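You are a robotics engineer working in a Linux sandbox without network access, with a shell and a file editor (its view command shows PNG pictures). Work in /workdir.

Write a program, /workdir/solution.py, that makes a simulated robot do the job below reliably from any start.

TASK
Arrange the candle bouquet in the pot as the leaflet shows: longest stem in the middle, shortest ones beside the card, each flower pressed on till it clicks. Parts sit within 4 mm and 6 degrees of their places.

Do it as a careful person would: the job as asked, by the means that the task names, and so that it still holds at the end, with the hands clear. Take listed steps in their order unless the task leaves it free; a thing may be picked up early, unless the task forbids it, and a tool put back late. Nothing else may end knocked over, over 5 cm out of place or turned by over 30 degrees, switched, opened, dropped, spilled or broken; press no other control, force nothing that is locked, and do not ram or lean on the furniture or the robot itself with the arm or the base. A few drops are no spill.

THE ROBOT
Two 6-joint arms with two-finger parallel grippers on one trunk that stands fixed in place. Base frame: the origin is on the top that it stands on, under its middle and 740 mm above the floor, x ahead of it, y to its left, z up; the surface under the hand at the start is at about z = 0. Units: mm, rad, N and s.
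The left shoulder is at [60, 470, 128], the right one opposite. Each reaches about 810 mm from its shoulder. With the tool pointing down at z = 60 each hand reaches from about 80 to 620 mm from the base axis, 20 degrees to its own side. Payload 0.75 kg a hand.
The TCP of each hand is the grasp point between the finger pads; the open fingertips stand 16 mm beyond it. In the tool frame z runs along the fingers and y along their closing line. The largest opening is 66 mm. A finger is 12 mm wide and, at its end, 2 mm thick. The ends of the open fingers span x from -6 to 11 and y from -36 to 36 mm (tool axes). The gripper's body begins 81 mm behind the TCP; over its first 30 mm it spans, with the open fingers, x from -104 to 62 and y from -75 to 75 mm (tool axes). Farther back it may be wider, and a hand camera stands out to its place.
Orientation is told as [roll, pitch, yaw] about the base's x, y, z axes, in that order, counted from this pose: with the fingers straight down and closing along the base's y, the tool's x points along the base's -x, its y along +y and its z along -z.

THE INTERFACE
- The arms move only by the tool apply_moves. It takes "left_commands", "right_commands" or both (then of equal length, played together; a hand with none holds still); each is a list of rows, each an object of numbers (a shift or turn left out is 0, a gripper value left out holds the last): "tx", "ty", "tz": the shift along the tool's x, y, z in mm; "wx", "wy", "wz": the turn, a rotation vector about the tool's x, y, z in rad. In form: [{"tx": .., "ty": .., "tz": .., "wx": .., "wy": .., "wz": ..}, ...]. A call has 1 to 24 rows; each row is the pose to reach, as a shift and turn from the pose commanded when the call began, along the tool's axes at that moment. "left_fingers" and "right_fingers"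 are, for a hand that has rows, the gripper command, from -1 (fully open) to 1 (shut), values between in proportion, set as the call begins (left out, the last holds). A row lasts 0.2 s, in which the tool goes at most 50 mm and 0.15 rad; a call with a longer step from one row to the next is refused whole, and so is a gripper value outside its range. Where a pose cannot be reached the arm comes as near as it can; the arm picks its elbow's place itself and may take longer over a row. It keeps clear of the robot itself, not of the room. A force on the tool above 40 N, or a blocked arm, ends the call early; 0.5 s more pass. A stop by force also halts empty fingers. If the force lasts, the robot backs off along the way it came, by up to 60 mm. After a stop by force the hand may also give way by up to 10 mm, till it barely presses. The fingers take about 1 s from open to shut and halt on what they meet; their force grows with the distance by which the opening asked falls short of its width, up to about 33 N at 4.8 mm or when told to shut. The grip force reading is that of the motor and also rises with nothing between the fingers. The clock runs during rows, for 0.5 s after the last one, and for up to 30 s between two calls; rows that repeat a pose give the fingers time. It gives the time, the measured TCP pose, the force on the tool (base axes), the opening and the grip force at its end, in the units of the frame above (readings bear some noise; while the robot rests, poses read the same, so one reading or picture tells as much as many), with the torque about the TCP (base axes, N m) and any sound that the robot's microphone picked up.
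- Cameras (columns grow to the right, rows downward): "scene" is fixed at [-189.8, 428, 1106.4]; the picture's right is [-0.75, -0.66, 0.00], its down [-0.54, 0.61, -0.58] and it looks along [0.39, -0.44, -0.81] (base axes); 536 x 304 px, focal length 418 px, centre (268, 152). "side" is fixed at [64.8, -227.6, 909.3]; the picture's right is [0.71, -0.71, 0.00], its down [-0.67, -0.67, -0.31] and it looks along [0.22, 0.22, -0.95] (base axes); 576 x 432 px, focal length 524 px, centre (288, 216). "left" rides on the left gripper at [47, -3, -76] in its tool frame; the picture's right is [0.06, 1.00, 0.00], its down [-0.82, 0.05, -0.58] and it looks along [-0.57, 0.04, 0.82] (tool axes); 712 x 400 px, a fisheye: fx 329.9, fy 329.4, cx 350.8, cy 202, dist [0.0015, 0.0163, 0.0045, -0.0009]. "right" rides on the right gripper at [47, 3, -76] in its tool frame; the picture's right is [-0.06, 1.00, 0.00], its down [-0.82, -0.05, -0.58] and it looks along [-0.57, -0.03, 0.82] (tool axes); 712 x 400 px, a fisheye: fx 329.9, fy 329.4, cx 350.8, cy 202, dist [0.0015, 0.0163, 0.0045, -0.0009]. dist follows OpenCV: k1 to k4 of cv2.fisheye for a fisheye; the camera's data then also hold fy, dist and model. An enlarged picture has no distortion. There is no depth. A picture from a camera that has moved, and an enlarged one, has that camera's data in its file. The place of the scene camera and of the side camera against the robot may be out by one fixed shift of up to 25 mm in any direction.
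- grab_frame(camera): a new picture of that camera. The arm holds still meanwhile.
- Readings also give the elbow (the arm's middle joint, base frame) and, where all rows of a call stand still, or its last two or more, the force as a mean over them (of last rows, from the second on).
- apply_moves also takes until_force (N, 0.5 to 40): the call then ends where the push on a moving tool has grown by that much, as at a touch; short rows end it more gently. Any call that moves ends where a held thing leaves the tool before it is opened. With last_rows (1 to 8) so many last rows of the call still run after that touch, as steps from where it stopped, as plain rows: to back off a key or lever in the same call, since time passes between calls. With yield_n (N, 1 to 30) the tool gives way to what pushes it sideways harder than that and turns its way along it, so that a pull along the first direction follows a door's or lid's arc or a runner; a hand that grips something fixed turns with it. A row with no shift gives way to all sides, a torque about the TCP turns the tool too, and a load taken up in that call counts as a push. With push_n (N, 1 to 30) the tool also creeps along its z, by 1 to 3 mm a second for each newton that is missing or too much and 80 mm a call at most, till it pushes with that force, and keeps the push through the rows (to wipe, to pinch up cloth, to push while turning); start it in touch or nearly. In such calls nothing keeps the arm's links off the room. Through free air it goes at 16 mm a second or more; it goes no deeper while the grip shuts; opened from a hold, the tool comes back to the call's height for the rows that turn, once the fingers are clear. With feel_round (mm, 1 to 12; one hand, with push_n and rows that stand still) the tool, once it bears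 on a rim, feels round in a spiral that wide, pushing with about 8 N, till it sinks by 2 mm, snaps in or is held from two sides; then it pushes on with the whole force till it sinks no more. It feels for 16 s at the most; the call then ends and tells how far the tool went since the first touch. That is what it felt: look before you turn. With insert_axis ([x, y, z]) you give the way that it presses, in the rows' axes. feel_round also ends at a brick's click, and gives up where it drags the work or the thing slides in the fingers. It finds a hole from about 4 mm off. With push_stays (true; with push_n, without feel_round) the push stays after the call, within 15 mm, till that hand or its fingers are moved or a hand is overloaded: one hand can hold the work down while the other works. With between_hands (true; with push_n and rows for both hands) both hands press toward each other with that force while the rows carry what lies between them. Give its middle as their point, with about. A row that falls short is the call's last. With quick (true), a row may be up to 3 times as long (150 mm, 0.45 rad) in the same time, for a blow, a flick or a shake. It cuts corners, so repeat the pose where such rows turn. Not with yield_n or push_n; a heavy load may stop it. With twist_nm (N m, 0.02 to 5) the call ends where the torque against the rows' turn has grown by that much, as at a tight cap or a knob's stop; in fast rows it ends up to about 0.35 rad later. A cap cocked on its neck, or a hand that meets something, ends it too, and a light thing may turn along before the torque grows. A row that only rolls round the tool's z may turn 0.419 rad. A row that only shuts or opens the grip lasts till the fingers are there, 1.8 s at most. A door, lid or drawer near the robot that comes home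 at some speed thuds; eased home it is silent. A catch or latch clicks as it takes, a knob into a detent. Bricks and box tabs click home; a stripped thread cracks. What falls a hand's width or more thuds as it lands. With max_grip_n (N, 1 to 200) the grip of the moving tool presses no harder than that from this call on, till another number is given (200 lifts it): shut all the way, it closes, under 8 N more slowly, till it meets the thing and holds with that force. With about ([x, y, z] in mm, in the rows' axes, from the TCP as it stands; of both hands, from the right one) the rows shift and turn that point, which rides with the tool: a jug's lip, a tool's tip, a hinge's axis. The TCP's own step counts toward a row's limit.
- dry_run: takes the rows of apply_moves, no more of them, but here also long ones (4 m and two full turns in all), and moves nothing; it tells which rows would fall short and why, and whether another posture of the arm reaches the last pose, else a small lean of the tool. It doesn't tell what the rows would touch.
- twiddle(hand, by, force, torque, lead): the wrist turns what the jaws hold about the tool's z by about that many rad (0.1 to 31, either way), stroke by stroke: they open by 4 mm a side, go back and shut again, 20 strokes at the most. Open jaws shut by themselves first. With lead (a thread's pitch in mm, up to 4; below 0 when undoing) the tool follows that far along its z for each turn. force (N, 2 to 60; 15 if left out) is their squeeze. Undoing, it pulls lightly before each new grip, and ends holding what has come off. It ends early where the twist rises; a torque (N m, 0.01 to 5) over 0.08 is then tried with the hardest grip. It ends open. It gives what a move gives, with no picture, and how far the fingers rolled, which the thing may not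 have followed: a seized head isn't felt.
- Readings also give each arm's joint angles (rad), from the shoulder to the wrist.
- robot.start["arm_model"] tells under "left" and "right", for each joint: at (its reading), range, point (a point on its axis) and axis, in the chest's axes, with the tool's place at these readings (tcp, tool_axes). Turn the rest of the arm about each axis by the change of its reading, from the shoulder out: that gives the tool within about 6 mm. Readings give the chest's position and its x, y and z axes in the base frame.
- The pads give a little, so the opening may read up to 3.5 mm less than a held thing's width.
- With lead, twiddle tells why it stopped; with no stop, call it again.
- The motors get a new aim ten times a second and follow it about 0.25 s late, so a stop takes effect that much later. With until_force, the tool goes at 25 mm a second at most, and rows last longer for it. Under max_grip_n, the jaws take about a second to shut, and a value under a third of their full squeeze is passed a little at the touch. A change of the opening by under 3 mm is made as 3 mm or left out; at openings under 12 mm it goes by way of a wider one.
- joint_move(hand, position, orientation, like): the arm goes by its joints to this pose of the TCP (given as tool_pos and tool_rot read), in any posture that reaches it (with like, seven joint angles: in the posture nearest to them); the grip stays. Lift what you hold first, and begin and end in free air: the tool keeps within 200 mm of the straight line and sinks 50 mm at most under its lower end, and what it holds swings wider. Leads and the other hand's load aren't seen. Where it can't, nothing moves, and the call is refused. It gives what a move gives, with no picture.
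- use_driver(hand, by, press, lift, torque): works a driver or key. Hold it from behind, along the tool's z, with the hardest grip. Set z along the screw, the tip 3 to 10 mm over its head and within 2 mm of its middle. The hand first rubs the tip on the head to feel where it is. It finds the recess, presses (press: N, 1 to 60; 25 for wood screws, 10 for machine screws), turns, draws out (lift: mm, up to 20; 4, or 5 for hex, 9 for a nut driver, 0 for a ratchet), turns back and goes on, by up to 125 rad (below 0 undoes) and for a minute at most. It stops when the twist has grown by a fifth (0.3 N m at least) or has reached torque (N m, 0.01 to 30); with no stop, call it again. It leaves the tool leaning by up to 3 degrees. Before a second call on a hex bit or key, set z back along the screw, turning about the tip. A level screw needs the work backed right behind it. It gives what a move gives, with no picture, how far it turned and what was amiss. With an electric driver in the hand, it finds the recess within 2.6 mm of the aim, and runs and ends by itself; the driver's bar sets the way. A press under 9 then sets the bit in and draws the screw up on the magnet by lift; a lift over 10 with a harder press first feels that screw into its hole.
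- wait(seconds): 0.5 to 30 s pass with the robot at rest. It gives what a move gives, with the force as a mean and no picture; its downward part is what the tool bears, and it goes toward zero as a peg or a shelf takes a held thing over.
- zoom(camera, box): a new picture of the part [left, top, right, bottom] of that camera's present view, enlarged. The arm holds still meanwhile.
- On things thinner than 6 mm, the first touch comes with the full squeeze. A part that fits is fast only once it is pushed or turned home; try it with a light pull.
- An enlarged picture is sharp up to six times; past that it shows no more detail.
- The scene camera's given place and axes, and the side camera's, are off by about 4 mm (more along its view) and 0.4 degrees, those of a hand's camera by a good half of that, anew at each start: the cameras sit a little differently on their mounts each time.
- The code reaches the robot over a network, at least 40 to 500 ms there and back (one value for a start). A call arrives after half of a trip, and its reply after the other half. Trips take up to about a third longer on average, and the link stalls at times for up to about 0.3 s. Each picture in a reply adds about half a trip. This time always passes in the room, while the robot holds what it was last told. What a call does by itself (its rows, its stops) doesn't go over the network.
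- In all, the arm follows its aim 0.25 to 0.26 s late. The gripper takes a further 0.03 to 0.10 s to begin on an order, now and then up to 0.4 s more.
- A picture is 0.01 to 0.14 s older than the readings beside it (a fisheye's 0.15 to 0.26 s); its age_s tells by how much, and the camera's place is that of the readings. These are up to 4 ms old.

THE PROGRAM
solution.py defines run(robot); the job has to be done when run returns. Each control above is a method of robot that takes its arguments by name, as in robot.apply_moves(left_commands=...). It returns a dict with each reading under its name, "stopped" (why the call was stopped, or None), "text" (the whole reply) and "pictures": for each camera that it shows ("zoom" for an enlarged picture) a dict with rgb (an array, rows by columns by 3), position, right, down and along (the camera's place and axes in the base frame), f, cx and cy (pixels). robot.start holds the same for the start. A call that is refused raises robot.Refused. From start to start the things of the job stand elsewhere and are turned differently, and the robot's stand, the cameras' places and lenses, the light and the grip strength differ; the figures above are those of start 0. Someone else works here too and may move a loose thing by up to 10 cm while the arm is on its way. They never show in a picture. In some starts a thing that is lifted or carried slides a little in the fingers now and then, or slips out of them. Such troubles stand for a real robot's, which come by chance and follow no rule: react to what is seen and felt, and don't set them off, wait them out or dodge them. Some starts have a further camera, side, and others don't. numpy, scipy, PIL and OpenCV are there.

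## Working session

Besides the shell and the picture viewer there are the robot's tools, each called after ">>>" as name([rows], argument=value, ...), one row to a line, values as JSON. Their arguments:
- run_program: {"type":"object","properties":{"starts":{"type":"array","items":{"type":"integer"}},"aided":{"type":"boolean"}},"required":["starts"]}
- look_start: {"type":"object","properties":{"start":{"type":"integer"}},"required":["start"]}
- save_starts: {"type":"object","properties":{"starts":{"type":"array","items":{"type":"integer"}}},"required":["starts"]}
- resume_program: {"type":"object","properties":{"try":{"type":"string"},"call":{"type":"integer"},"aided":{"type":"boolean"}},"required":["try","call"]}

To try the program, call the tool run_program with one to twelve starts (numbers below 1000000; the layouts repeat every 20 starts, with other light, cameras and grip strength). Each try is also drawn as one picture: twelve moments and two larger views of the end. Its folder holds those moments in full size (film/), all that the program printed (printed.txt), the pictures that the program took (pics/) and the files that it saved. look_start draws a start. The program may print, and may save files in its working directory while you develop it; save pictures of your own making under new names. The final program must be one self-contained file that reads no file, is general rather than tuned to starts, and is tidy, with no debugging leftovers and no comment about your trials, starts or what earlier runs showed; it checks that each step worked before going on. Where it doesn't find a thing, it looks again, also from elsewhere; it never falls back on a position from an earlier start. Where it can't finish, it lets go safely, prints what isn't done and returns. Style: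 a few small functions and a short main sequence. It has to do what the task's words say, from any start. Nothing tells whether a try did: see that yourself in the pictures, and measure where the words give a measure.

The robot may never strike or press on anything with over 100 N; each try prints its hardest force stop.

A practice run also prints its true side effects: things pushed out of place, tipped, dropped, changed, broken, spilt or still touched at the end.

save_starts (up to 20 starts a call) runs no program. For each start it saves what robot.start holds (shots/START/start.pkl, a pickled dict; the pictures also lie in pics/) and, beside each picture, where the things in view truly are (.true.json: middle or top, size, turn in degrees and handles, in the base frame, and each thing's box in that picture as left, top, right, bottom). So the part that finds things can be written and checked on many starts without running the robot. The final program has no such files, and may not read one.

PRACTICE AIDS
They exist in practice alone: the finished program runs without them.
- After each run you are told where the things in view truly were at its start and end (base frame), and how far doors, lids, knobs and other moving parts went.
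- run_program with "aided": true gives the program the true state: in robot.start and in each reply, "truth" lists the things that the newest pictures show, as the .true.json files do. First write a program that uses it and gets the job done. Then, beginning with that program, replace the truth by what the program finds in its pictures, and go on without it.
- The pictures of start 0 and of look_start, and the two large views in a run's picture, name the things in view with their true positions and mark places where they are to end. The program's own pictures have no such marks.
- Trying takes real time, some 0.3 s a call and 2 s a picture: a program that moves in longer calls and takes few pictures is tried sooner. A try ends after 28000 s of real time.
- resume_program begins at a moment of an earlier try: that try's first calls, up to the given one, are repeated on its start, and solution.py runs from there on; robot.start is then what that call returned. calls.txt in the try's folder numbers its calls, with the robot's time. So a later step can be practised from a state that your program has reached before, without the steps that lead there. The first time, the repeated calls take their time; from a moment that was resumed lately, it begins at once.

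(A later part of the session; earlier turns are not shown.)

View /tmp/m.png

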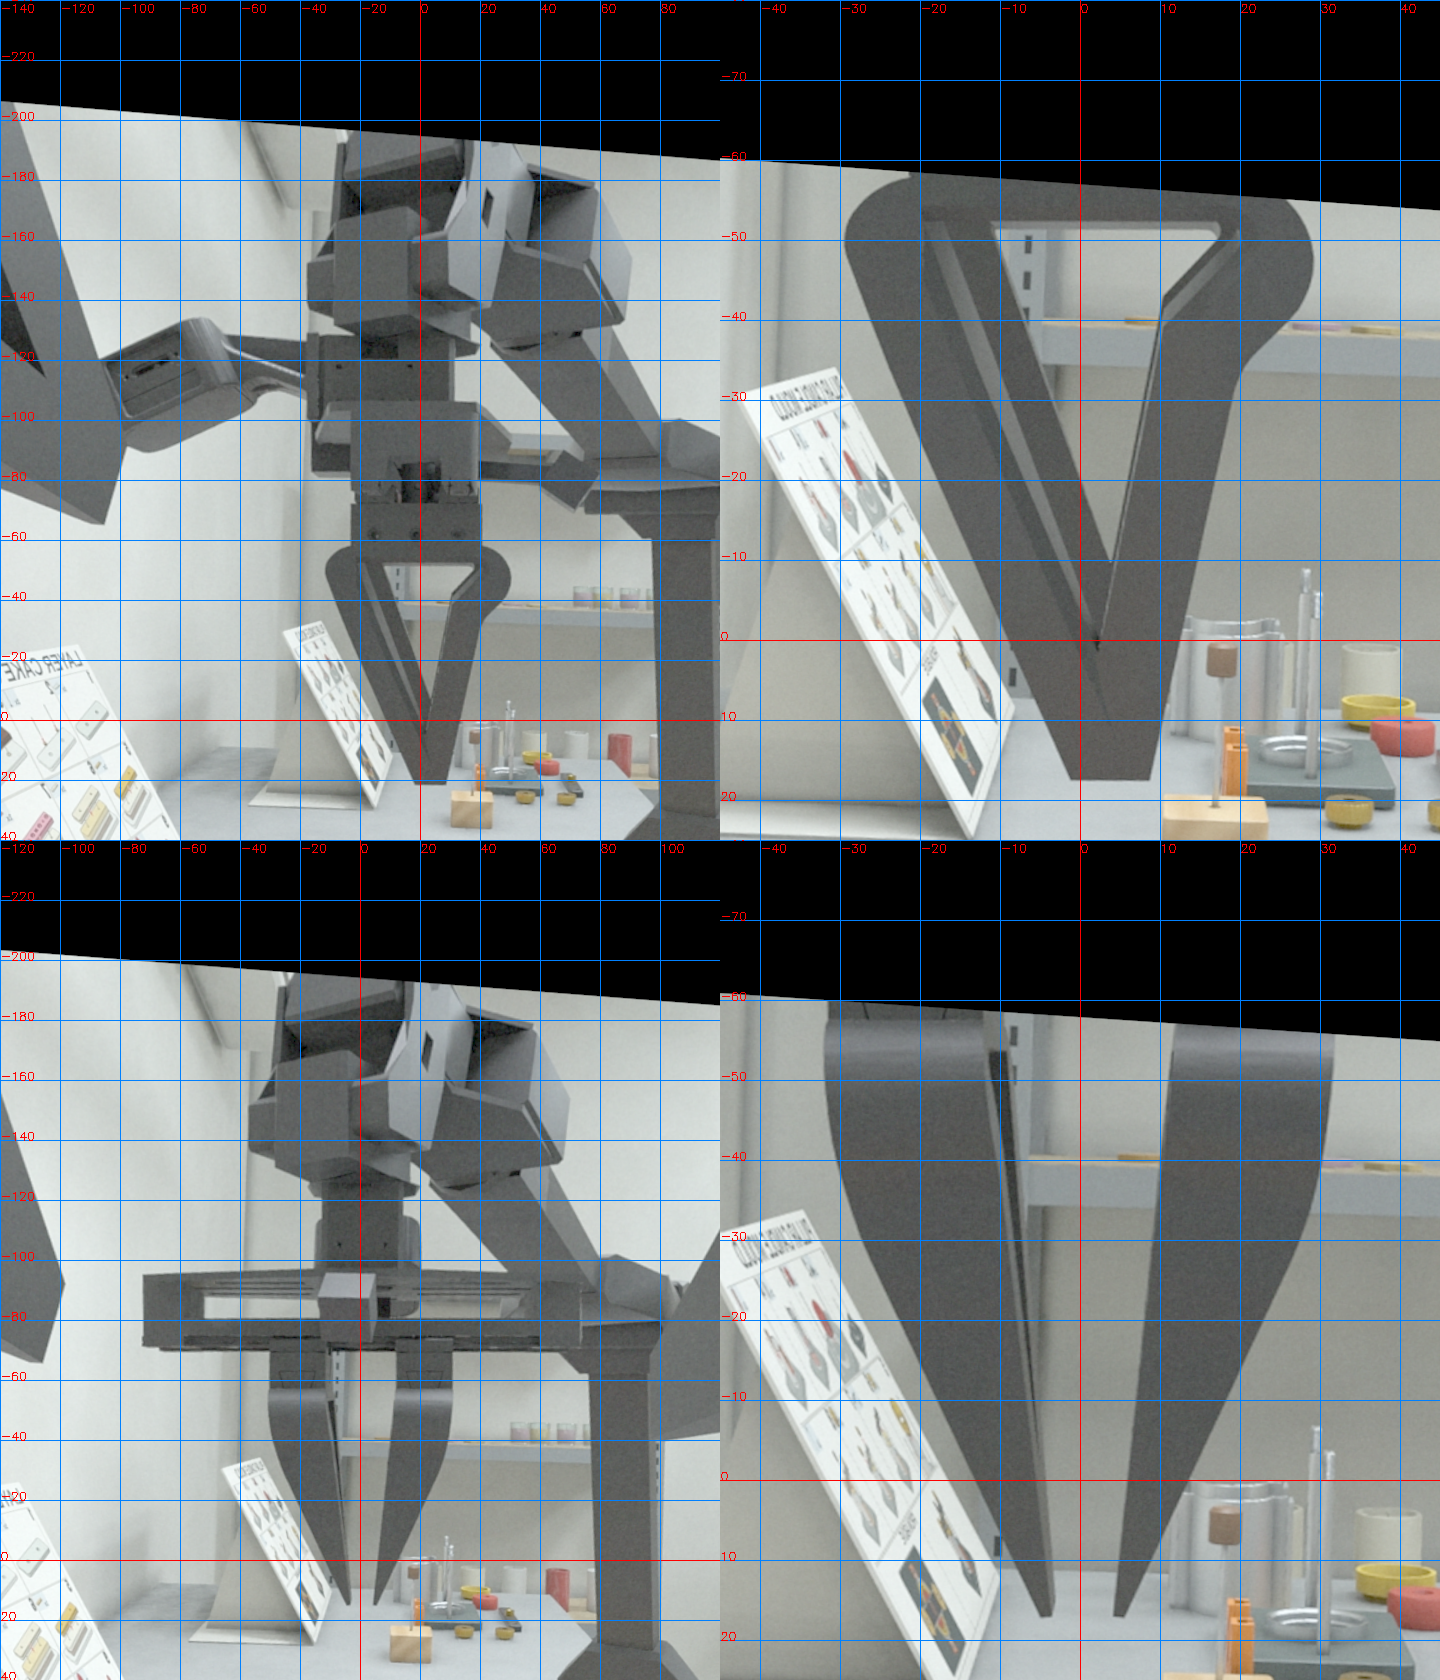

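```bash
cd /workdir; ls; ls dev runs; cat dev/base.py
```

```text
dev
pics
runs
shots
solution.py
start0
dev:
base.py
dyn.py
dyn2.py
kin1.py
kin2.py
kin3.py
mont.py
pot1.py
pot2.py

runs:
002_start3
003_start3
004_start3
005_start3
005_start5
006_start3
007_start3
import numpy as np, cv2, pickle
from scipy.spatial.transform import Rotation as Rot
R0=np.diag([-1.,1,-1])
def rot(rpy): return Rot.from_euler('xyz',rpy).as_matrix()@R0
def Rz(a): c,s=np.cos(a),np.sin(a); return np.array([[c,-s,0],[s,c,0],[0,0,1.]])
def Ry(a): c,s=np.cos(a),np.sin(a); return np.array([[c,0,s],[0,1.,0],[-s,0,c]])
def Rx(a): c,s=np.cos(a),np.sin(a); return np.array([[1.,0,0],[0,c,-s],[0,s,c]])
def unit(v): v=np.asarray(v,float); return v/np.linalg.norm(v)
SG={'left':-1,'right':1}
LO=np.array([-3.054,-1.815,0.25,-3.054,-1.832,-3.054]); HI=np.array([3.054,1.221,3.106,3.054,2.199,3.054])
def fk(h,q):
    s=SG[h]; A=Rz(s*q[0]); S=np.array([60,-470.*s,128])
    E=S+A@Ry(q[1])@[60,0,300]; B=A@Ry(q[1]+q[2]); W=E+B[:,2]*300
    R=B@Rz(s*q[3])@Ry(q[4])@Rz(s*q[5])
    return W+R[:,2]*199.8,R
def ik(h,p,R):
    s=SG[h]; W=p-R[:,2]*199.8-[60,-470*s,128]; az=np.arctan2(W[1],W[0]); r=np.hypot(W[0],W[1]); d=np.hypot(r,W[2]); a=np.hypot(60,300)
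    c=(d*d-a*a-9e4)/(600*a)
    if abs(c)>1: return None
    e=np.arccos(c); up=np.arctan2(r,W[2])-np.arctan2(300*np.sin(e),a+300*c)
    q2=up-np.arctan2(60,300); q4=up+e-q2
    M=(Rz(az)@Ry(q2+q4)).T@R
    q=np.array([s*az,q2,q4,s*np.arctan2(M[1,2],M[0,2]),np.arccos(np.clip(M[2,2],-1,1)),s*np.arctan2(M[2,1],-M[2,0])])
    return q if np.all(q>LO) and np.all(q<HI) else None
CAMP={'left':np.array([47,-3,-76.]),'right':np.array([47,3,-76.])}
def tool_R(az,tilt,roll=0):
    "fingers lean by tilt from straight down toward azimuth az; roll 0: camera on the lower side"
    return Rz(az)@Ry(np.pi-tilt)@Rz(roll)
def look_pose(h,target,az,elev,dist,roll=0,off=0.3):
    "camera looks toward az, elev below level; the target is 'off' rad from tool z"
    R=tool_R(az,np.pi/2-elev,roll)@Ry(off)
    cam=np.array(target)-dist*(R@Ry(-off))[:,2]
    return cam-R@CAMP[h],R
def save(n,p): cv2.imwrite(n+'.png',p['rgb'][:,:,::-1])
class Arm:
    def __init__(s,robot,h):
        s.r=robot; s.h=h; s.last=robot.start; s.p,s.R=s.meas()
    def meas(s):
        return np.array(s.last[s.h+'_tool_pos']),rot(s.last[s.h+'_tool_rot'])
    def q(s): return np.delete(s.last[s.h+'_joint angles'],2)
    def rows(s,poses,**kw):
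        rows=[dict(zip(('tx','ty','tz','wx','wy','wz'),map(float,np.r_[s.R.T@(p-s.p),Rot.from_matrix(s.R.T@R).as_rotvec()]))) for p,R in poses]
        if 'fingers' in kw: kw[s.h+'_fingers']=kw.pop('fingers')
        s.last=s.r.apply_moves(**{s.h+'_commands':rows},**kw)
        s.p,s.R=poses[-1]
        if s.last['stopped']: print('STOP',s.last['stopped'])
        if 'short' in s.last['text']: print(s.last['text'])
        return s.last
    def go(s,p,R=None,step=40,hold=0,**kw):
        R=s.R if R is None else R
        p=np.array(p,float); p0,Ra=s.p,s.R
        w=Rot.from_matrix(Ra.T@R).as_rotvec()
        n=max(1,int(np.ceil(max(np.linalg.norm(p-p0)/step,np.linalg.norm(w)/0.12))))
        P=[(p0+(p-p0)*i/n,Ra@Rot.from_rotvec(w*i/n).as_matrix()) for i in range(1,n+1)]; P+=P[-1:]*hold
        for i in range(0,len(P),20):
            if s.rows(P[i:i+20],**kw)['stopped']: break
        return s.last
    def jgo(s,p,R,**kw):
        q1=ik(s.h,np.array(p,float),R); q0=ik(s.h,s.p,s.R)
        if q1 is None: print('unreachable',p); return None
        Q=[fk(s.h,q0+(q1-q0)*t) for t in np.linspace(0,1,400)]
        P=[]; a=Q[0]
        for b,c in zip(Q[1:],Q[2:]):
            if np.linalg.norm(c[0]-a[0])>40 or Rot.from_matrix(a[1].T@c[1]).magnitude()>0.13: P.append(b); a=b
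        P.append(Q[-1])
        for i in range(0,len(P),20):
            if s.rows(P[i:i+20],**kw)['stopped']: break
        return s.last
    def rep(s,t=''):
        p,R=s.meas(); print(t,s.h,'cmd',s.p.round(1),'err',(p-s.p).round(1),np.degrees(Rot.from_matrix(R@s.R.T).as_rotvec()).round(2),'F',s.last[s.h+'_force'],'gap',s.last[s.h+'_finger_gap'],'q',s.q())
def project(c,P):
    P=np.atleast_2d(P)-c['position']; x,y,z=P@c['right'],P@c['down'],P@c['along']
    if c.get('model')=='fisheye':
        r=np.hypot(x,y); t=np.arctan2(r,z); k=c['dist']; td=t*(1+k[0]*t**2+k[1]*t**4+k[2]*t**6+k[3]*t**8)
        return np.c_[c['cx']+c['f']*td*x/r,c['cy']+c['fy']*td*y/r]
    return np.c_[c['cx']+c['f']*x/z,c['cy']+c['f']*y/z]
def zoom_at(robot,cam,P,half,c=None):
    c=c or robot.grab_frame(camera=cam)['pictures'][cam]; u,v=project(c,P)[0]
    h,w=c['rgb'].shape[:2]
    box=[int(max(0,u-half)),int(max(0,v-half)),int(min(w,u+half)),int(min(h,v+half))]
    try: r=robot.zoom(camera=cam,box=box)
    except robot.Refused as e: print(e); return None
    return r['pictures']['zoom']
def cam_of(a,c0):
    "camera data for the present readings, from the start picture c0"
    p0,Q0=np.array(a.r.start[a.h+'_tool_pos']),rot(a.r.start[a.h+'_tool_rot']); p,Q=a.meas(); T=Q@Q0.T
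    c=dict(c0); c['position']=p+T@(c0['position']-p0)
    for k in('right','down','along'): c[k]=T@c0[k]
    return c
```

View /workdir/start0/pics/000_side.png

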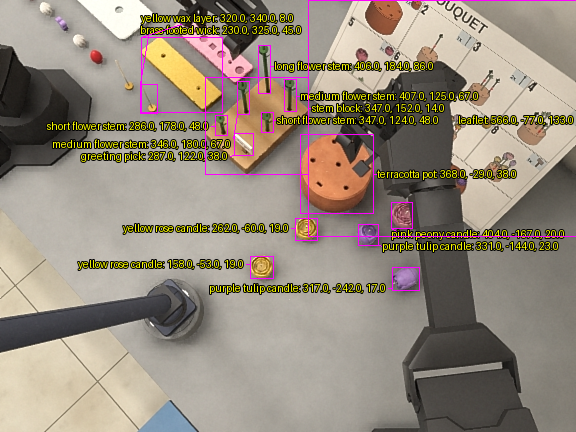

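```bash
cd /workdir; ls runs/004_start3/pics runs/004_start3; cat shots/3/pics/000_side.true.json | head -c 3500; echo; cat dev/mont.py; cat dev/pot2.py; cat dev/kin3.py
```

```text
runs/004_start3:
calls.txt
film
film.png
pics
printed.txt
solution.py

runs/004_start3/pics:
000_left.json
000_left.png
000_right.json
000_right.png
000_scene.json
000_scene.png
000_side.json
000_side.png
003_right.json
003_right.png
004_zoom.json
004_zoom.png
005_zoom.json
005_zoom.png
006_zoom.json
006_zoom.png
007_zoom.json
007_zoom.png
013_right.json
013_right.png
014_zoom.json
014_zoom.png
015_zoom.json
015_zoom.png
016_zoom.json
016_zoom.png
017_zoom.json
017_zoom.png
018_zoom.json
018_zoom.png
019_zoom.json
019_zoom.png
022_left.json
022_left.png
023_zoom.json
023_zoom.png
024_zoom.json
024_zoom.png
025_zoom.json
025_zoom.png
027_zoom.json
027_zoom.png
028_zoom.json
028_zoom.png
032_right.json
032_right.png
033_zoom.json
033_zoom.png
035_right.json
035_right.png
036_zoom.json
036_zoom.png
039_right.json
039_right.png
040_zoom.json
040_zoom.png
042_right.json
042_right.png
043_zoom.json
043_zoom.png
045_right.json
045_right.png
046_zoom.json
046_zoom.png
047_right.json
047_right.png
048_zoom.json
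048_zoom.png
{"time_s": 0.0, "things": [{"name": "terracotta pot", "centre": [355.0, -20.0, 38.0], "size": [124.0, 124.0, 75.0], "yaw": -87.0, "tilt": 0, "foot_top_z": [0.0, 75.0], "box": [217, 249, 294, 325]}, {"name": "long flower stem", "centre": [288.0, 196.0, 86.0], "size": [29.0, 16.0, 160.0], "yaw": -69.0, "tilt": 2, "foot_top_z": [6.0, 166.0], "box": [153, 275, 172, 368]}, {"name": "medium flower stem", "centre": [309.0, 142.0, 67.0], "size": [29.0, 16.0, 122.0], "yaw": -69.0, "tilt": 0, "foot_top_z": [6.0, 128.0], "box": [182, 280, 195, 345]}, {"name": "medium flower stem", "centre": [233.0, 172.0, 67.0], "size": [29.0, 16.0, 122.0], "yaw": -69.0, "tilt": 0, "foot_top_z": [6.0, 128.0], "box": [198, 310, 212, 380]}, {"name": "short flower stem", "centre": [253.0, 120.0, 48.0], "size": [29.0, 16.0, 84.0], "yaw": -69.0, "tilt": 0, "foot_top_z": [6.0, 91.0], "box": [223, 313, 235, 356]}, {"name": "short flower stem", "centre": [177.0, 150.0, 48.0], "size": [29.0, 16.0, 84.0], "yaw": -69.0, "tilt": 0, "foot_top_z": [6.0, 91.0], "box": [243, 347, 256, 392]}, {"name": "greeting pick", "centre": [197.0, 98.0, 38.0], "size": [42.0, 4.0, 64.0], "yaw": -69.0, "tilt": 0, "foot_top_z": [6.0, 70.0], "box": [261, 329, 278, 367]}, {"name": "pink peony candle", "centre": [359.0, -159.0, 20.0], "size": [46.0, 46.0, 39.0], "yaw": -134.0, "tilt": 0, "foot_top_z": [0.0, 39.0], "box": [299, 255, 325, 279]}, {"name": "purple tulip candle", "centre": [227.0, -81.0, 17.0], "size": [34.0, 34.0, 45.0], "yaw": 168.0, "tilt": 90, "foot_top_z": [0.0, 34.0], "box": [327, 299, 354, 325]}, {"name": "purple tulip candle", "centre": [261.0, -229.0, 17.0], "size": [34.0, 34.0, 45.0], "yaw": 69.0, "tilt": 90, "foot_top_z": [0.0, 34.0], "box": [366, 263, 392, 283]}, {"name": "yellow rose candle", "centre":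 [157.0, -96.0, 19.0], "size": [38.0, 38.0, 37.0], "yaw": -111.0, "tilt": 0, "foot_top_z": [0.0, 37.0], "box": [370, 311, 396, 339]}, {"name": "yellow rose candle", "centre": [71.0, -99.0, 19.0], "size": [38.0, 38.0, 37.0], "yaw": -24.0, "tilt": 0, "foot_top_z": [0.0, 37.0], "box": [419, 333, 438, 349]}, {"name": "stem block", "centre": [243.0, 146.0, 14.0], "size": [110.0, 170.0, 28.0], "yaw": -69.0, "tilt": 0, "foot_top_z": [0.0, 28.0], "box": [143, 330, 294, 426]}, {"name": "leaflet", "centre": [602.0, -126.0, 133.0], "size": [420.0, 193.0, 265.0], "yaw": -90.0, "tilt": 0, "foot_top_z": [0.0, 265.0], "box": [95, 93, 318, 295]}, {"name": "brass-footed wick", "centre": [230.0, 325.0, 45.0], "size": [16.0, 16.0, 90.0], "yaw": -90.0, "tilt": 0, "foot_top_z": [0.0, 90.0], "box": [93, 395, 102, 432]}, {"name": "yellow wax layer", "centre": [320.0, 340.0, 8.0], "size": [186.0, 52.0, 16.0], "yaw": -90.0, "tilt": 0, "foot_top_z": [0.0, 16.0], "box": [49, 374, 132, 432]}]}
import cv2,numpy as np,sys
def mont(files,out,cols=2,w=None,rot=False):
    ims=[cv2.imread(f) for f in files]
    if rot: ims=[i[::-1,::-1].copy() for i in ims]
    w=w or max(i.shape[1] for i in ims)
    ims=[cv2.resize(i,(w,int(i.shape[0]*w/i.shape[1])),interpolation=cv2.INTER_CUBIC if w>i.shape[1] else cv2.INTER_AREA) for i in ims]
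    h=max(i.shape[0] for i in ims)
    ims=[np.pad(i,((0,h-i.shape[0]),(0,0),(0,0))) for i in ims]
    for i,f in zip(ims,files): cv2.putText(i,f.split('/')[-1][:-4],(4,16),0,0.5,(0,0,255),1)
    while len(ims)%cols: ims.append(ims[0]*0)
    cv2.imwrite(out,np.vstack([np.hstack(ims[i:i+cols]) for i in range(0,len(ims),cols)]))
if __name__=='__main__':
    a=sys.argv[1:]
    rot='-r' in a
    if rot: a.remove('-r')
    mont(a[2:],'/tmp/m.png',int(a[0]),int(a[1]) or None,rot)
from pot1 import *
from scipy.optimize import least_squares
import itertools
def pose_add(T,x): return T[0]+x[:3],Rot.from_rotvec(x[3:6]/100).as_matrix()@T[1]
G0=dict(c=3.5,a1=38.,b1=-20.5,a2=34.,b2=31.,s=-46.5,r=3.8,d=1.5,sw=5.3,st=2.3,sd=1.,rim=3.,Rb=62.,zb=75.)
def centres(G): return np.array([[0,G['c']],[-G['a1'],G['b1']],[G['a1'],G['b1']],[-G['a2'],G['b2']],[G['a2'],G['b2']],[0,G['s']]])
def model(G,eye):
    "points, tangents, kind, visible"
    P=[];T=[];K=[];V=[]
    a=np.linspace(0,2*np.pi,24,endpoint=False); u=np.c_[np.cos(a),np.sin(a),0*a]; t=np.c_[-np.sin(a),np.cos(a),0*a]
    for c in centres(G)[:5]:
        p=np.r_[c,-G['d']]+G['r']*u; e=eye-p; P.append(p);T.append(t);K+=[0]*24;V.append(e[:,2]-(e*u).sum(1)>0.15*np.linalg.norm(e,axis=1))
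    for nx,ny in((1,0),(-1,0),(0,1),(0,-1)):
        k=np.linspace(-.6,.6,7 if ny else 3); p=np.c_[G['sw']*(nx+k*abs(ny)),G['s']+G['st']*(ny+k*abs(nx)),0*k-G['sd']]; e=eye-p
        P.append(p);T.append(np.tile([-ny,nx,0],(len(k),1)));K+=[0]*len(k);V.append(e[:,2]-e@[nx,ny,0]>0.15*np.linalg.norm(e,axis=1))
    a=np.linspace(0,2*np.pi,120,endpoint=False); u=np.c_[np.cos(a),np.sin(a),0*a]; t=np.c_[-np.sin(a),np.cos(a),0*a]
    p=62*u-[0,0,G['rim']]; e=eye-p; e/=np.linalg.norm(e,axis=1)[:,None]; f=(e*u).sum(1)
    P.append(p);T.append(t);K+=[1]*120;V.append((f<-0.05)&(f+e[:,2]>0.05))
    p=(62-G['rim'])*u; P.append(p);T.append(t);K+=[1]*120;V.append((f+e[:,2]<-0.05))
    p=G['Rb']*u-[0,0,G['zb']]; P.append(p);T.append(t);K+=[2]*120;V.append(f>0.2)
    az=np.arctan2(eye[1],eye[0]); h=np.arccos(min(1,62/np.hypot(*eye[:2])))
    for s in(-1,1):
        z=np.linspace(8,65,15); P.append(np.c_[0*z+62*np.cos(az+s*h),0*z+62*np.sin(az+s*h),-z]);T.append(np.tile([0,0,-s*-1.],(15,1)));K+=[3]*15;V.append(np.full(15,h>0.3))
    return np.vstack(P),np.vstack(T),np.array(K),np.concatenate(V)
def chans(c):
    im=cv2.GaussianBlur(c['rgb'].astype(np.float32),(0,0),0.8); r,g,b=im.transpose(2,0,1)
    return -r/120,(r-g)/70
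def edges(F,uv,n,reach):
    s=np.arange(-reach-1,reach+1.01,0.5); X=uv[:,None]+s[None,:,None]*n[:,None]
    v=cv2.remap(F,X[...,0].astype(np.float32),X[...,1].astype(np.float32),cv2.INTER_LINEAR,borderMode=cv2.BORDER_REPLICATE)
    g=(v[:,:-2]-v[:,2:]); i=np.clip(g.argmax(1),1,g.shape[1]-2); k=np.arange(len(g)); a,b,c=g[k,i-1],g[k,i],g[k,i+1]
    return s[i+1]+0.5*np.clip(0.5*(a-c)/np.minimum(a-2*b+c,-1e-9),-1,1),b
def measure(c,F,T,G,reach):
    eye=T[1].T@(c['position']-T[0]); P,Tn,K,V=model(G,eye)
    uv=project(c,P@T[1].T+T[0]); t=project(c,(P+0.1*Tn)@T[1].T+T[0])-uv; n=np.c_[-t[:,1],t[:,0]]/np.linalg.norm(t,axis=1)[:,None]
    V&=(uv>3).all(1)&(uv<708).all(1); off=np.zeros(len(P)); w=off.copy()
    for k,f in((K==0,F[0]),(K>0,F[1])):
        off[k],w[k]=edges(f,uv[k],n[k],reach)
    V&=w>0.04
    return uv+n*off[:,None],n,V,K
def resid(c,T,G,M):
    eye=T[1].T@(c['position']-T[0]); P=model(G,eye)[0]
    return ((project(c,P@T[1].T+T[0])-M[0])*M[1]).sum(1)[M[2]]
def init(c,G):
    H=holes(c)
    if len(H)!=6: return None
    W=on_plane(c,H,75)[:,:2]; C=centres(G); best=None
    for yaw in np.radians(np.arange(0,360,4)):
        X=(C-C.mean(0))@Rz(yaw)[:2,:2].T+W.mean(0); d=np.linalg.norm(X[:,None]-W,axis=2); e=d.min(1).sum()
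        if best is None or e<best[0]: best=e,yaw,d.argmin(1)
    T=np.r_[W.mean(0),75],Rz(best[1]); C3=np.c_[C,[-1.5]*6]
    f=lambda x:(project(c,C3@pose_add(T,x)[1].T+pose_add(T,x)[0])-H[best[2]]).ravel()
    return pose_add(T,least_squares(f,np.zeros(6)).x)
def gn(f,n,scale,its=4):
    x=np.zeros(n)
    for _ in range(its):
        r=f(x); J=np.stack([(f(x+e*1e-3)-r)/1e-3 for e in np.eye(n)],1); w=1/(1+(r/scale)**2)
        x=x-np.linalg.solve(J.T@(J*w[:,None])+1e-4*np.eye(n),J.T@(w*r))
    return x
def refine(c,F,T,G,reaches=(8,4,2)):
    for reach in reaches:
        M=measure(c,F,T,G,reach); T=pose_add(T,gn(lambda x:resid(c,pose_add(T,x),G,M),6,reach/5))
    return T,M
if __name__=='__main__':
    D=pickle.load(open('runs/005_start5/log.pkl','rb')); G=dict(G0); S=[]
    for l in D['log'][::3]:
        T=init(l['z'],G)
        if T: S.append([l['z'],chans(l['z']),T,None])
    keys=list(G)
    for it,reach in enumerate((20,12,8,4,3,2)):
        for s in S: s[3]=measure(s[0],s[1],s[2],G,reach)
        def f(x):
            g={k:G[k]+v for k,v in zip(keys,x)}
            return np.concatenate([resid(s[0],pose_add(s[2],x[len(keys)+6*i:]),g,s[3]) for i,s in enumerate(S)])
        x=gn(f,len(keys)+6*len(S),reach/5,3); r=type('o',(),{'fun':f(x)})
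        G={k:G[k]+v for k,v in zip(keys,x)}
        for i,s in enumerate(S): s[2]=pose_add(s[2],x[len(keys)+6*i:])
        K=np.concatenate([s[3][3][s[3][2]] for s in S])
        print({k:round(float(v),2) for k,v in G.items()},[(np.median(r.fun[K==k]).round(2),np.median(np.abs(r.fun[K==k])).round(2),(K==k).sum()) for k in range(4)])
    ims=[]
    for s in S[::5]:
        im=s[0]['rgb'][:,:,::-1].copy(); T=s[2]; P,_,_,V=model(G,T[1].T@(s[0]['position']-T[0]))
        for u in project(s[0],P[V]@T[1].T+T[0]): cv2.circle(im,(int(round(u[0])),int(round(u[1]))),1,(0,255,0),-1)
        ims.append(im)
    cv2.imwrite('/tmp/m.png',np.hstack(ims[:3]))
from kin2 import *
def rv(v): return cv2.Rodrigues(np.asarray(v,float))[0]
def fkc(h,q,P,mv):
    s=SG[h]; tq=torques(h,q); q=q+np.radians(P['off']+np.r_[0,P['grav']*tq[1:5],0]+P['move']*mv)
    A=rv(np.radians(np.r_[P['tilt'],0]))@Rz(s*q[0]); S=np.array([60,-470.*s,128])+P['base']
    E=S+A@Ry(q[1])@[60,0,300+P['len'][0]]; B=A@Ry(q[1]+q[2])@rv(np.radians([P['tw'][0],0,0])); W=E+B[:,2]*(300+P['len'][1])
    R=B@Rz(s*q[3])@rv(np.radians([P['tw'][1],0,0]))@Ry(q[4])@rv(np.radians([P['tw'][2],0,0]))@Rz(s*q[5])
    return W+R[:,2]*199.8,R
SIG=dict(off=[1,1,1,3,3,3],grav=[.2,.3,2,2],move=[.3]*6,tilt=[.5,.5],base=[5,5,5],len=[3,3],tw=[.5]*3,ct=[2,2,2],cr=[.3,.3,.3])
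def unpack(x,use):
    P={};i=0
    for k,v in SIG.items():
        if k in use: P[k]=x[i:i+len(v)]*v; i+=len(v)
        else: P[k]=np.zeros(len(v))
    return P
def err(o,P,pot):
    q=ik(o['h'],*o['meas']); p,R=fkc(o['h'],q,P,np.sign(o['q']-o['qp'])); p0,R0_=o['meas']
    cp=p+R@(R0_.T@(o['np_']-p0)+P['ct']); cR=R@rv(np.radians(P['cr']))@R0_.T@o['nR']
    A=cR@o['cR'].T   # seen pot pose in model world
    return np.r_[cp+A@(pot-o['cp'])-pot,np.degrees(Rot.from_matrix(A).as_rotvec())]
if __name__=='__main__':
  for run,pot in(('runs/005_start3',[355,-20,75]),('runs/005_start5',[385,36,75])):
    O=pickle.load(open(run+'/poses.pkl','rb'))
    for i,o in enumerate(O): o['qp']=O[i-1]['q']
    for h in SG:
        Q=[o for o in O if o['h']==h]
        for use in (['off','ct','cr'],['off','ct','cr','base'],['off','ct','cr','len'],['off','ct','cr','base','grav'],['off','ct','cr','base','move'],['off','ct','cr','base','grav','move'],list(SIG)):
            n=sum(len(SIG[k]) for k in use)
            f=lambda x:np.r_[np.concatenate([(err(o,unpack(x,use),np.array(pot))+np.r_[x[-3:-1]*.3,0,0,0,x[-1]*.3])/[.7,.7,.7,.2,.2,.2] for o in Q]),x]
            x=gn(f,n+3,3,4); P=unpack(x,use); r=np.array([err(o,P,np.array(pot)) for o in Q])
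            print(run[-6:],h,use[3:],r.std(0),'cost',(f(x)**2).sum().round())
            if len(use)>5 : print('      ',' '.join(f'{k}{P[k]}' for k in use))
```

```bash
cd /workdir; P=runs/004_start3/pics; python3 dev/mont.py -r 4 400 $P/004_zoom.png $P/005_zoom.png $P/006_zoom.png $P/007_zoom.png $P/014_zoom.png $P/015_zoom.png $P/016_zoom.png $P/017_zoom.png $P/018_zoom.png $P/019_zoom.png $P/023_zoom.png $P/024_zoom.png $P/025_zoom.png $P/027_zoom.png $P/028_zoom.png $P/033_zoom.png
```

```text
(no output)
```

View /tmp/m.png

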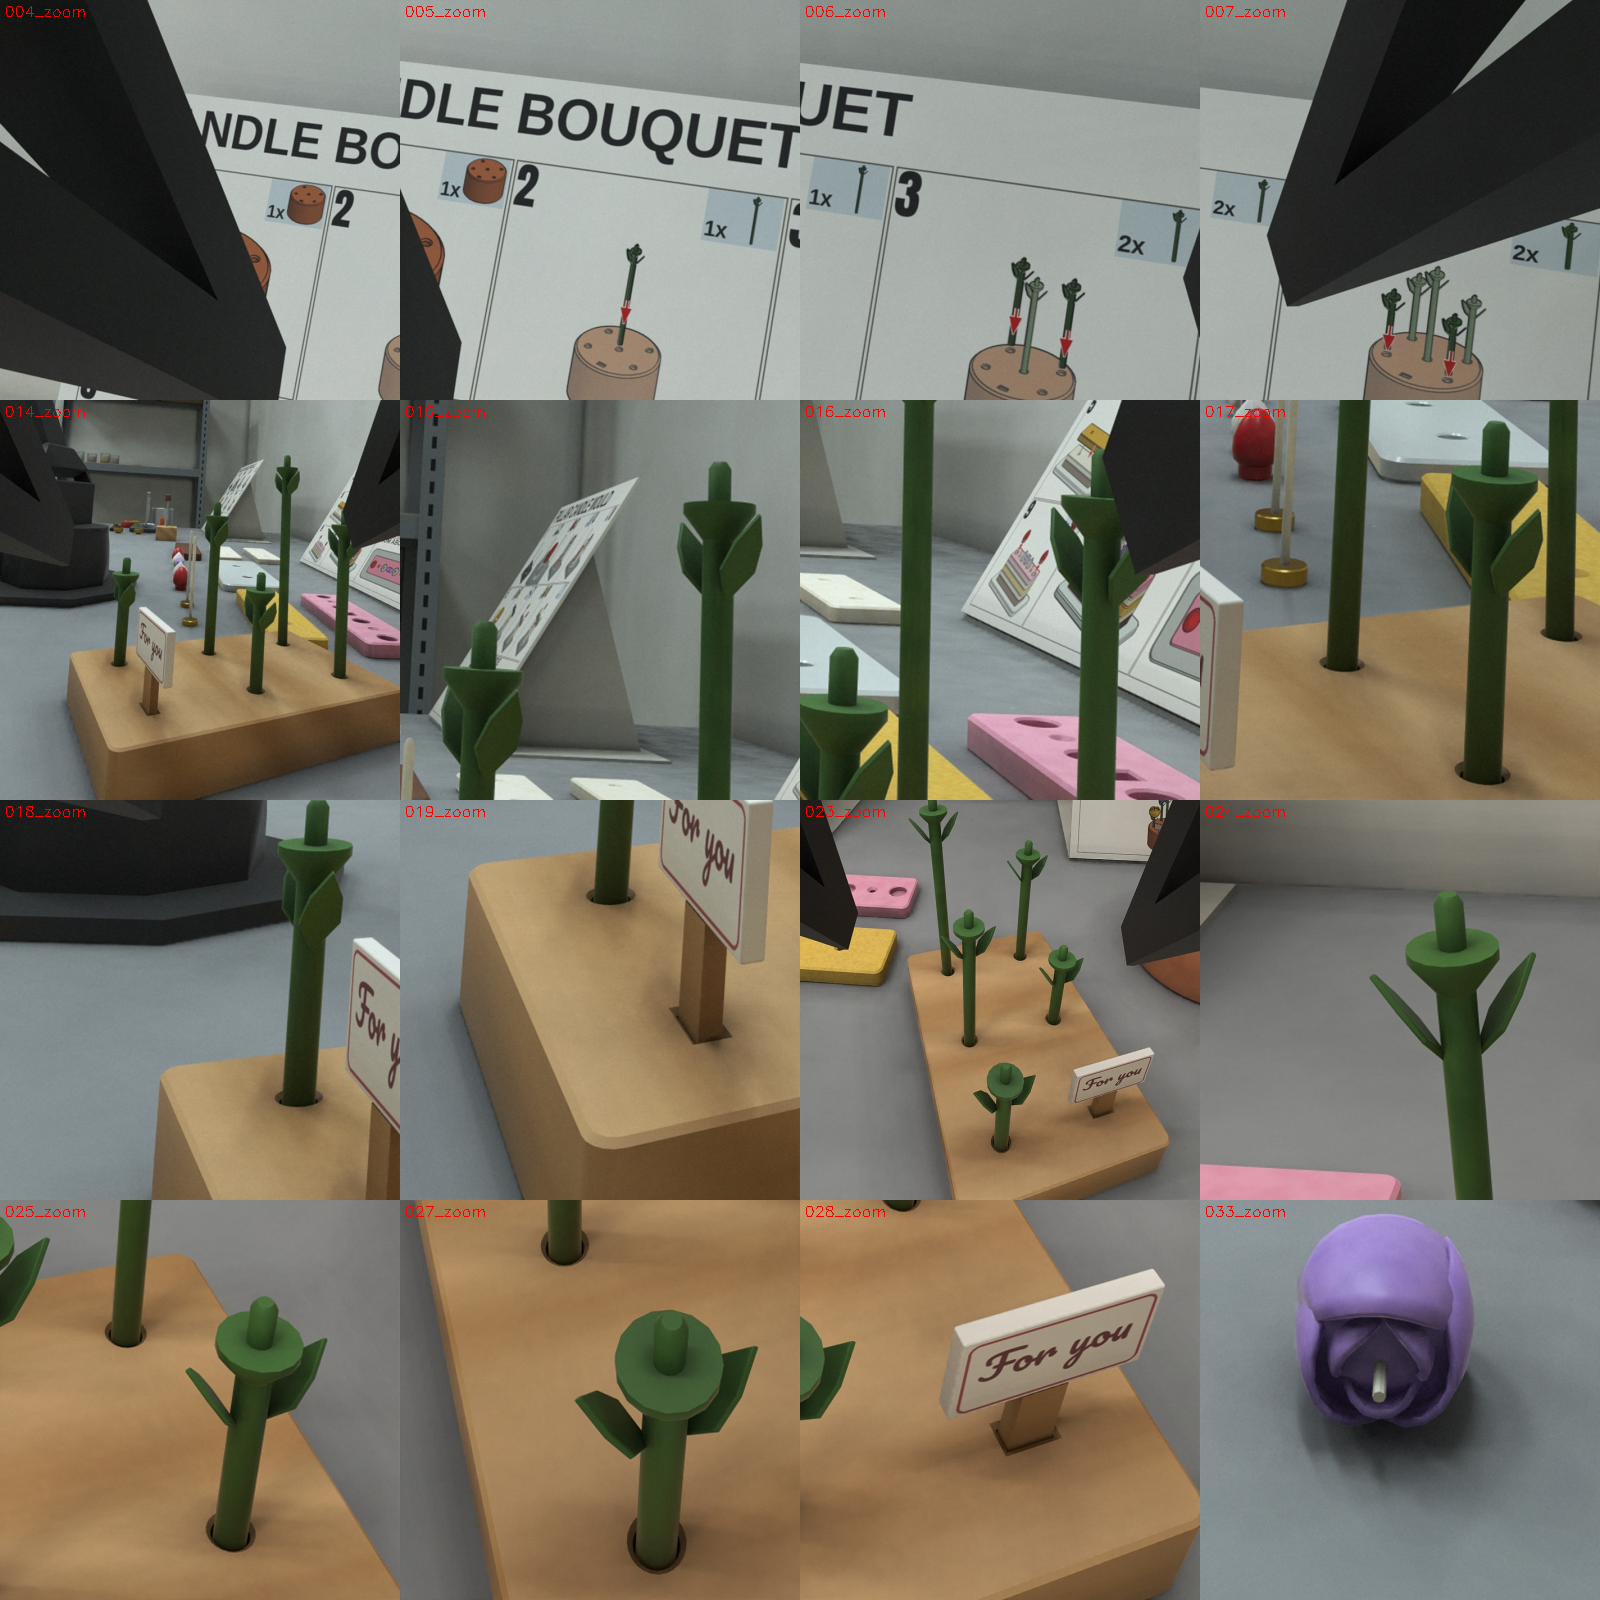

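```bash
cd /workdir; cat dev/kin2.py | head -30; cat dev/pot1.py; cd dev; sed -i 's/^if __name__/if __name__/' kin3.py; cd ..; PYTHONPATH=dev python3 dev/kin3.py 2>&1 | grep -A1 "grav', 'move'\]" ; cat runs/004_start3/calls.txt | head -20
```

```text
from pot2 import *
import sys
np.set_printoptions(suppress=True,linewidth=200,precision=2)
def frames(h,q):
    s=SG[h]; A=Rz(s*q[0]); S=np.array([60,-470.*s,128])
    E=S+A@Ry(q[1])@[60,0,300]; B=A@Ry(q[1]+q[2]); W=E+B[:,2]*300
    C=B@Rz(s*q[3]); R=C@Ry(q[4])@Rz(s*q[5])
    ax=np.array([[0,0,s],A[:,1],A[:,1],s*B[:,2],C[:,1],s*R[:,2]]); pt=np.array([S,S,E,W,W,W])
    return ax,pt,W+R[:,2]*199.8,R
def torques(h,q):
    ax,pt,p,R=frames(h,q)
    ms=[(0.8,pt[1]*.3+pt[2]*.7,1),(0.8,pt[2]*.45+pt[3]*.55,2),(0.9,p-R[:,2]*105-R[:,0]*8,5)]
    return np.array([sum(m*np.cross(c-pt[j],[0,0,-9.81])@ax[j]/1000 for m,c,k in ms if k>=j) for j in range(6)])
def design(o,use):
    "columns: effect on camera position (mm) and rotation (rad*250) of each parameter"
    ax,pt,p,R=frames(o['h'],o['q']); c=o['np_']; cols=[]; names=[]
    tw=lambda a,x:np.r_[np.cross(a,c-x),a*250]*np.pi/180
    tq=torques(o['h'],o['q']); J=[tw(ax[j],pt[j]) for j in range(6)]
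    def add(n,v): names.append(n); cols.append(v)
    for j in range(6): add(f'o{j}',J[j])
    if 'cam' in use:
        for k in range(3): add(f'ct{k}',np.r_[R[:,k],0,0,0])
        for k in range(2): add(f'cr{k}',tw(R[:,k],c))
    if 'pot' in use:
        for k in range(3): add(f'bt{k}',np.eye(6)[k])
    if 'base' in use:
        for k in range(2): add(f'br{k}',tw(np.eye(3)[k],pt[0]))
    if 'grav' in use:
        for j in (1,2,3,4): add(f'g{j}',J[j]*tq[j])
    if 'gain' in use:
exec(open('/workdir/dev/base.py').read())
from scipy import ndimage as ndi
def rays(c,uv):
    uv=np.atleast_2d(uv); return np.outer((uv[:,0]-c['cx'])/c['f'],c['right'])+np.outer((uv[:,1]-c['cy'])/c['f'],c['down'])+c['along']
def on_plane(c,uv,z):
    d=rays(c,uv); return c['position']+d*((z-c['position'][2])/d[:,2])[:,None]
def holes(c):
    im=cv2.GaussianBlur(c['rgb'],(0,0),1).astype(np.float32); r,g,b=im.transpose(2,0,1)
    pot=(r>1.35*g)&(g>1.1*b)&(r>60)
    bg=cv2.morphologyEx(r,cv2.MORPH_CLOSE,np.ones((55,55),np.uint8))
    dark=r<0.66*bg
    lab,n=ndi.label(dark); out=[]
    for i,s in enumerate(ndi.find_objects(lab)):
        m=lab==i+1
        if not 80<m.sum()<2500: continue
        ring=ndi.binary_dilation(m,iterations=7)&~ndi.binary_dilation(m,iterations=3)
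        if pot[ring].mean()>0.9: out.append(np.argwhere(m).mean(0)[::-1])
    return np.array(out)
if __name__=='__main__':
    D=pickle.load(open('runs/005_start5/log.pkl','rb')); pot=D['pot']; print(pot)
    for l in D['log'][::5]:
        H=on_plane(l['z'],holes(l['z']),75); H=H[:,:2]; c=H[np.argmin(np.linalg.norm(H-H.mean(0),axis=1))]
        X=(H-c)@Rz(np.radians(pot['yaw']))[:2,:2]; X=X[np.argsort(np.arctan2(X[:,1],X[:,0]))]
        print(l['h'],(c-pot['centre'][:2]).round(1),X.round(1).tolist())
1 2.0 s apply_moves
2 3.8 s apply_moves
3 3.9 s grab_frame
4 4.0 s zoom
5 4.2 s zoom
6 4.3 s zoom
7 4.5 s zoom
8 6.4 s apply_moves
9 10.2 s apply_moves
10 11.4 s apply_moves
11 11.5 s grab_frame
12 11.6 s zoom
13 11.7 s zoom
14 11.9 s zoom
15 12.0 s zoom
16 12.2 s zoom
17 12.3 s zoom
18 13.6 s apply_moves
19 15.8 s apply_moves
20 15.9 s grab_frame
```

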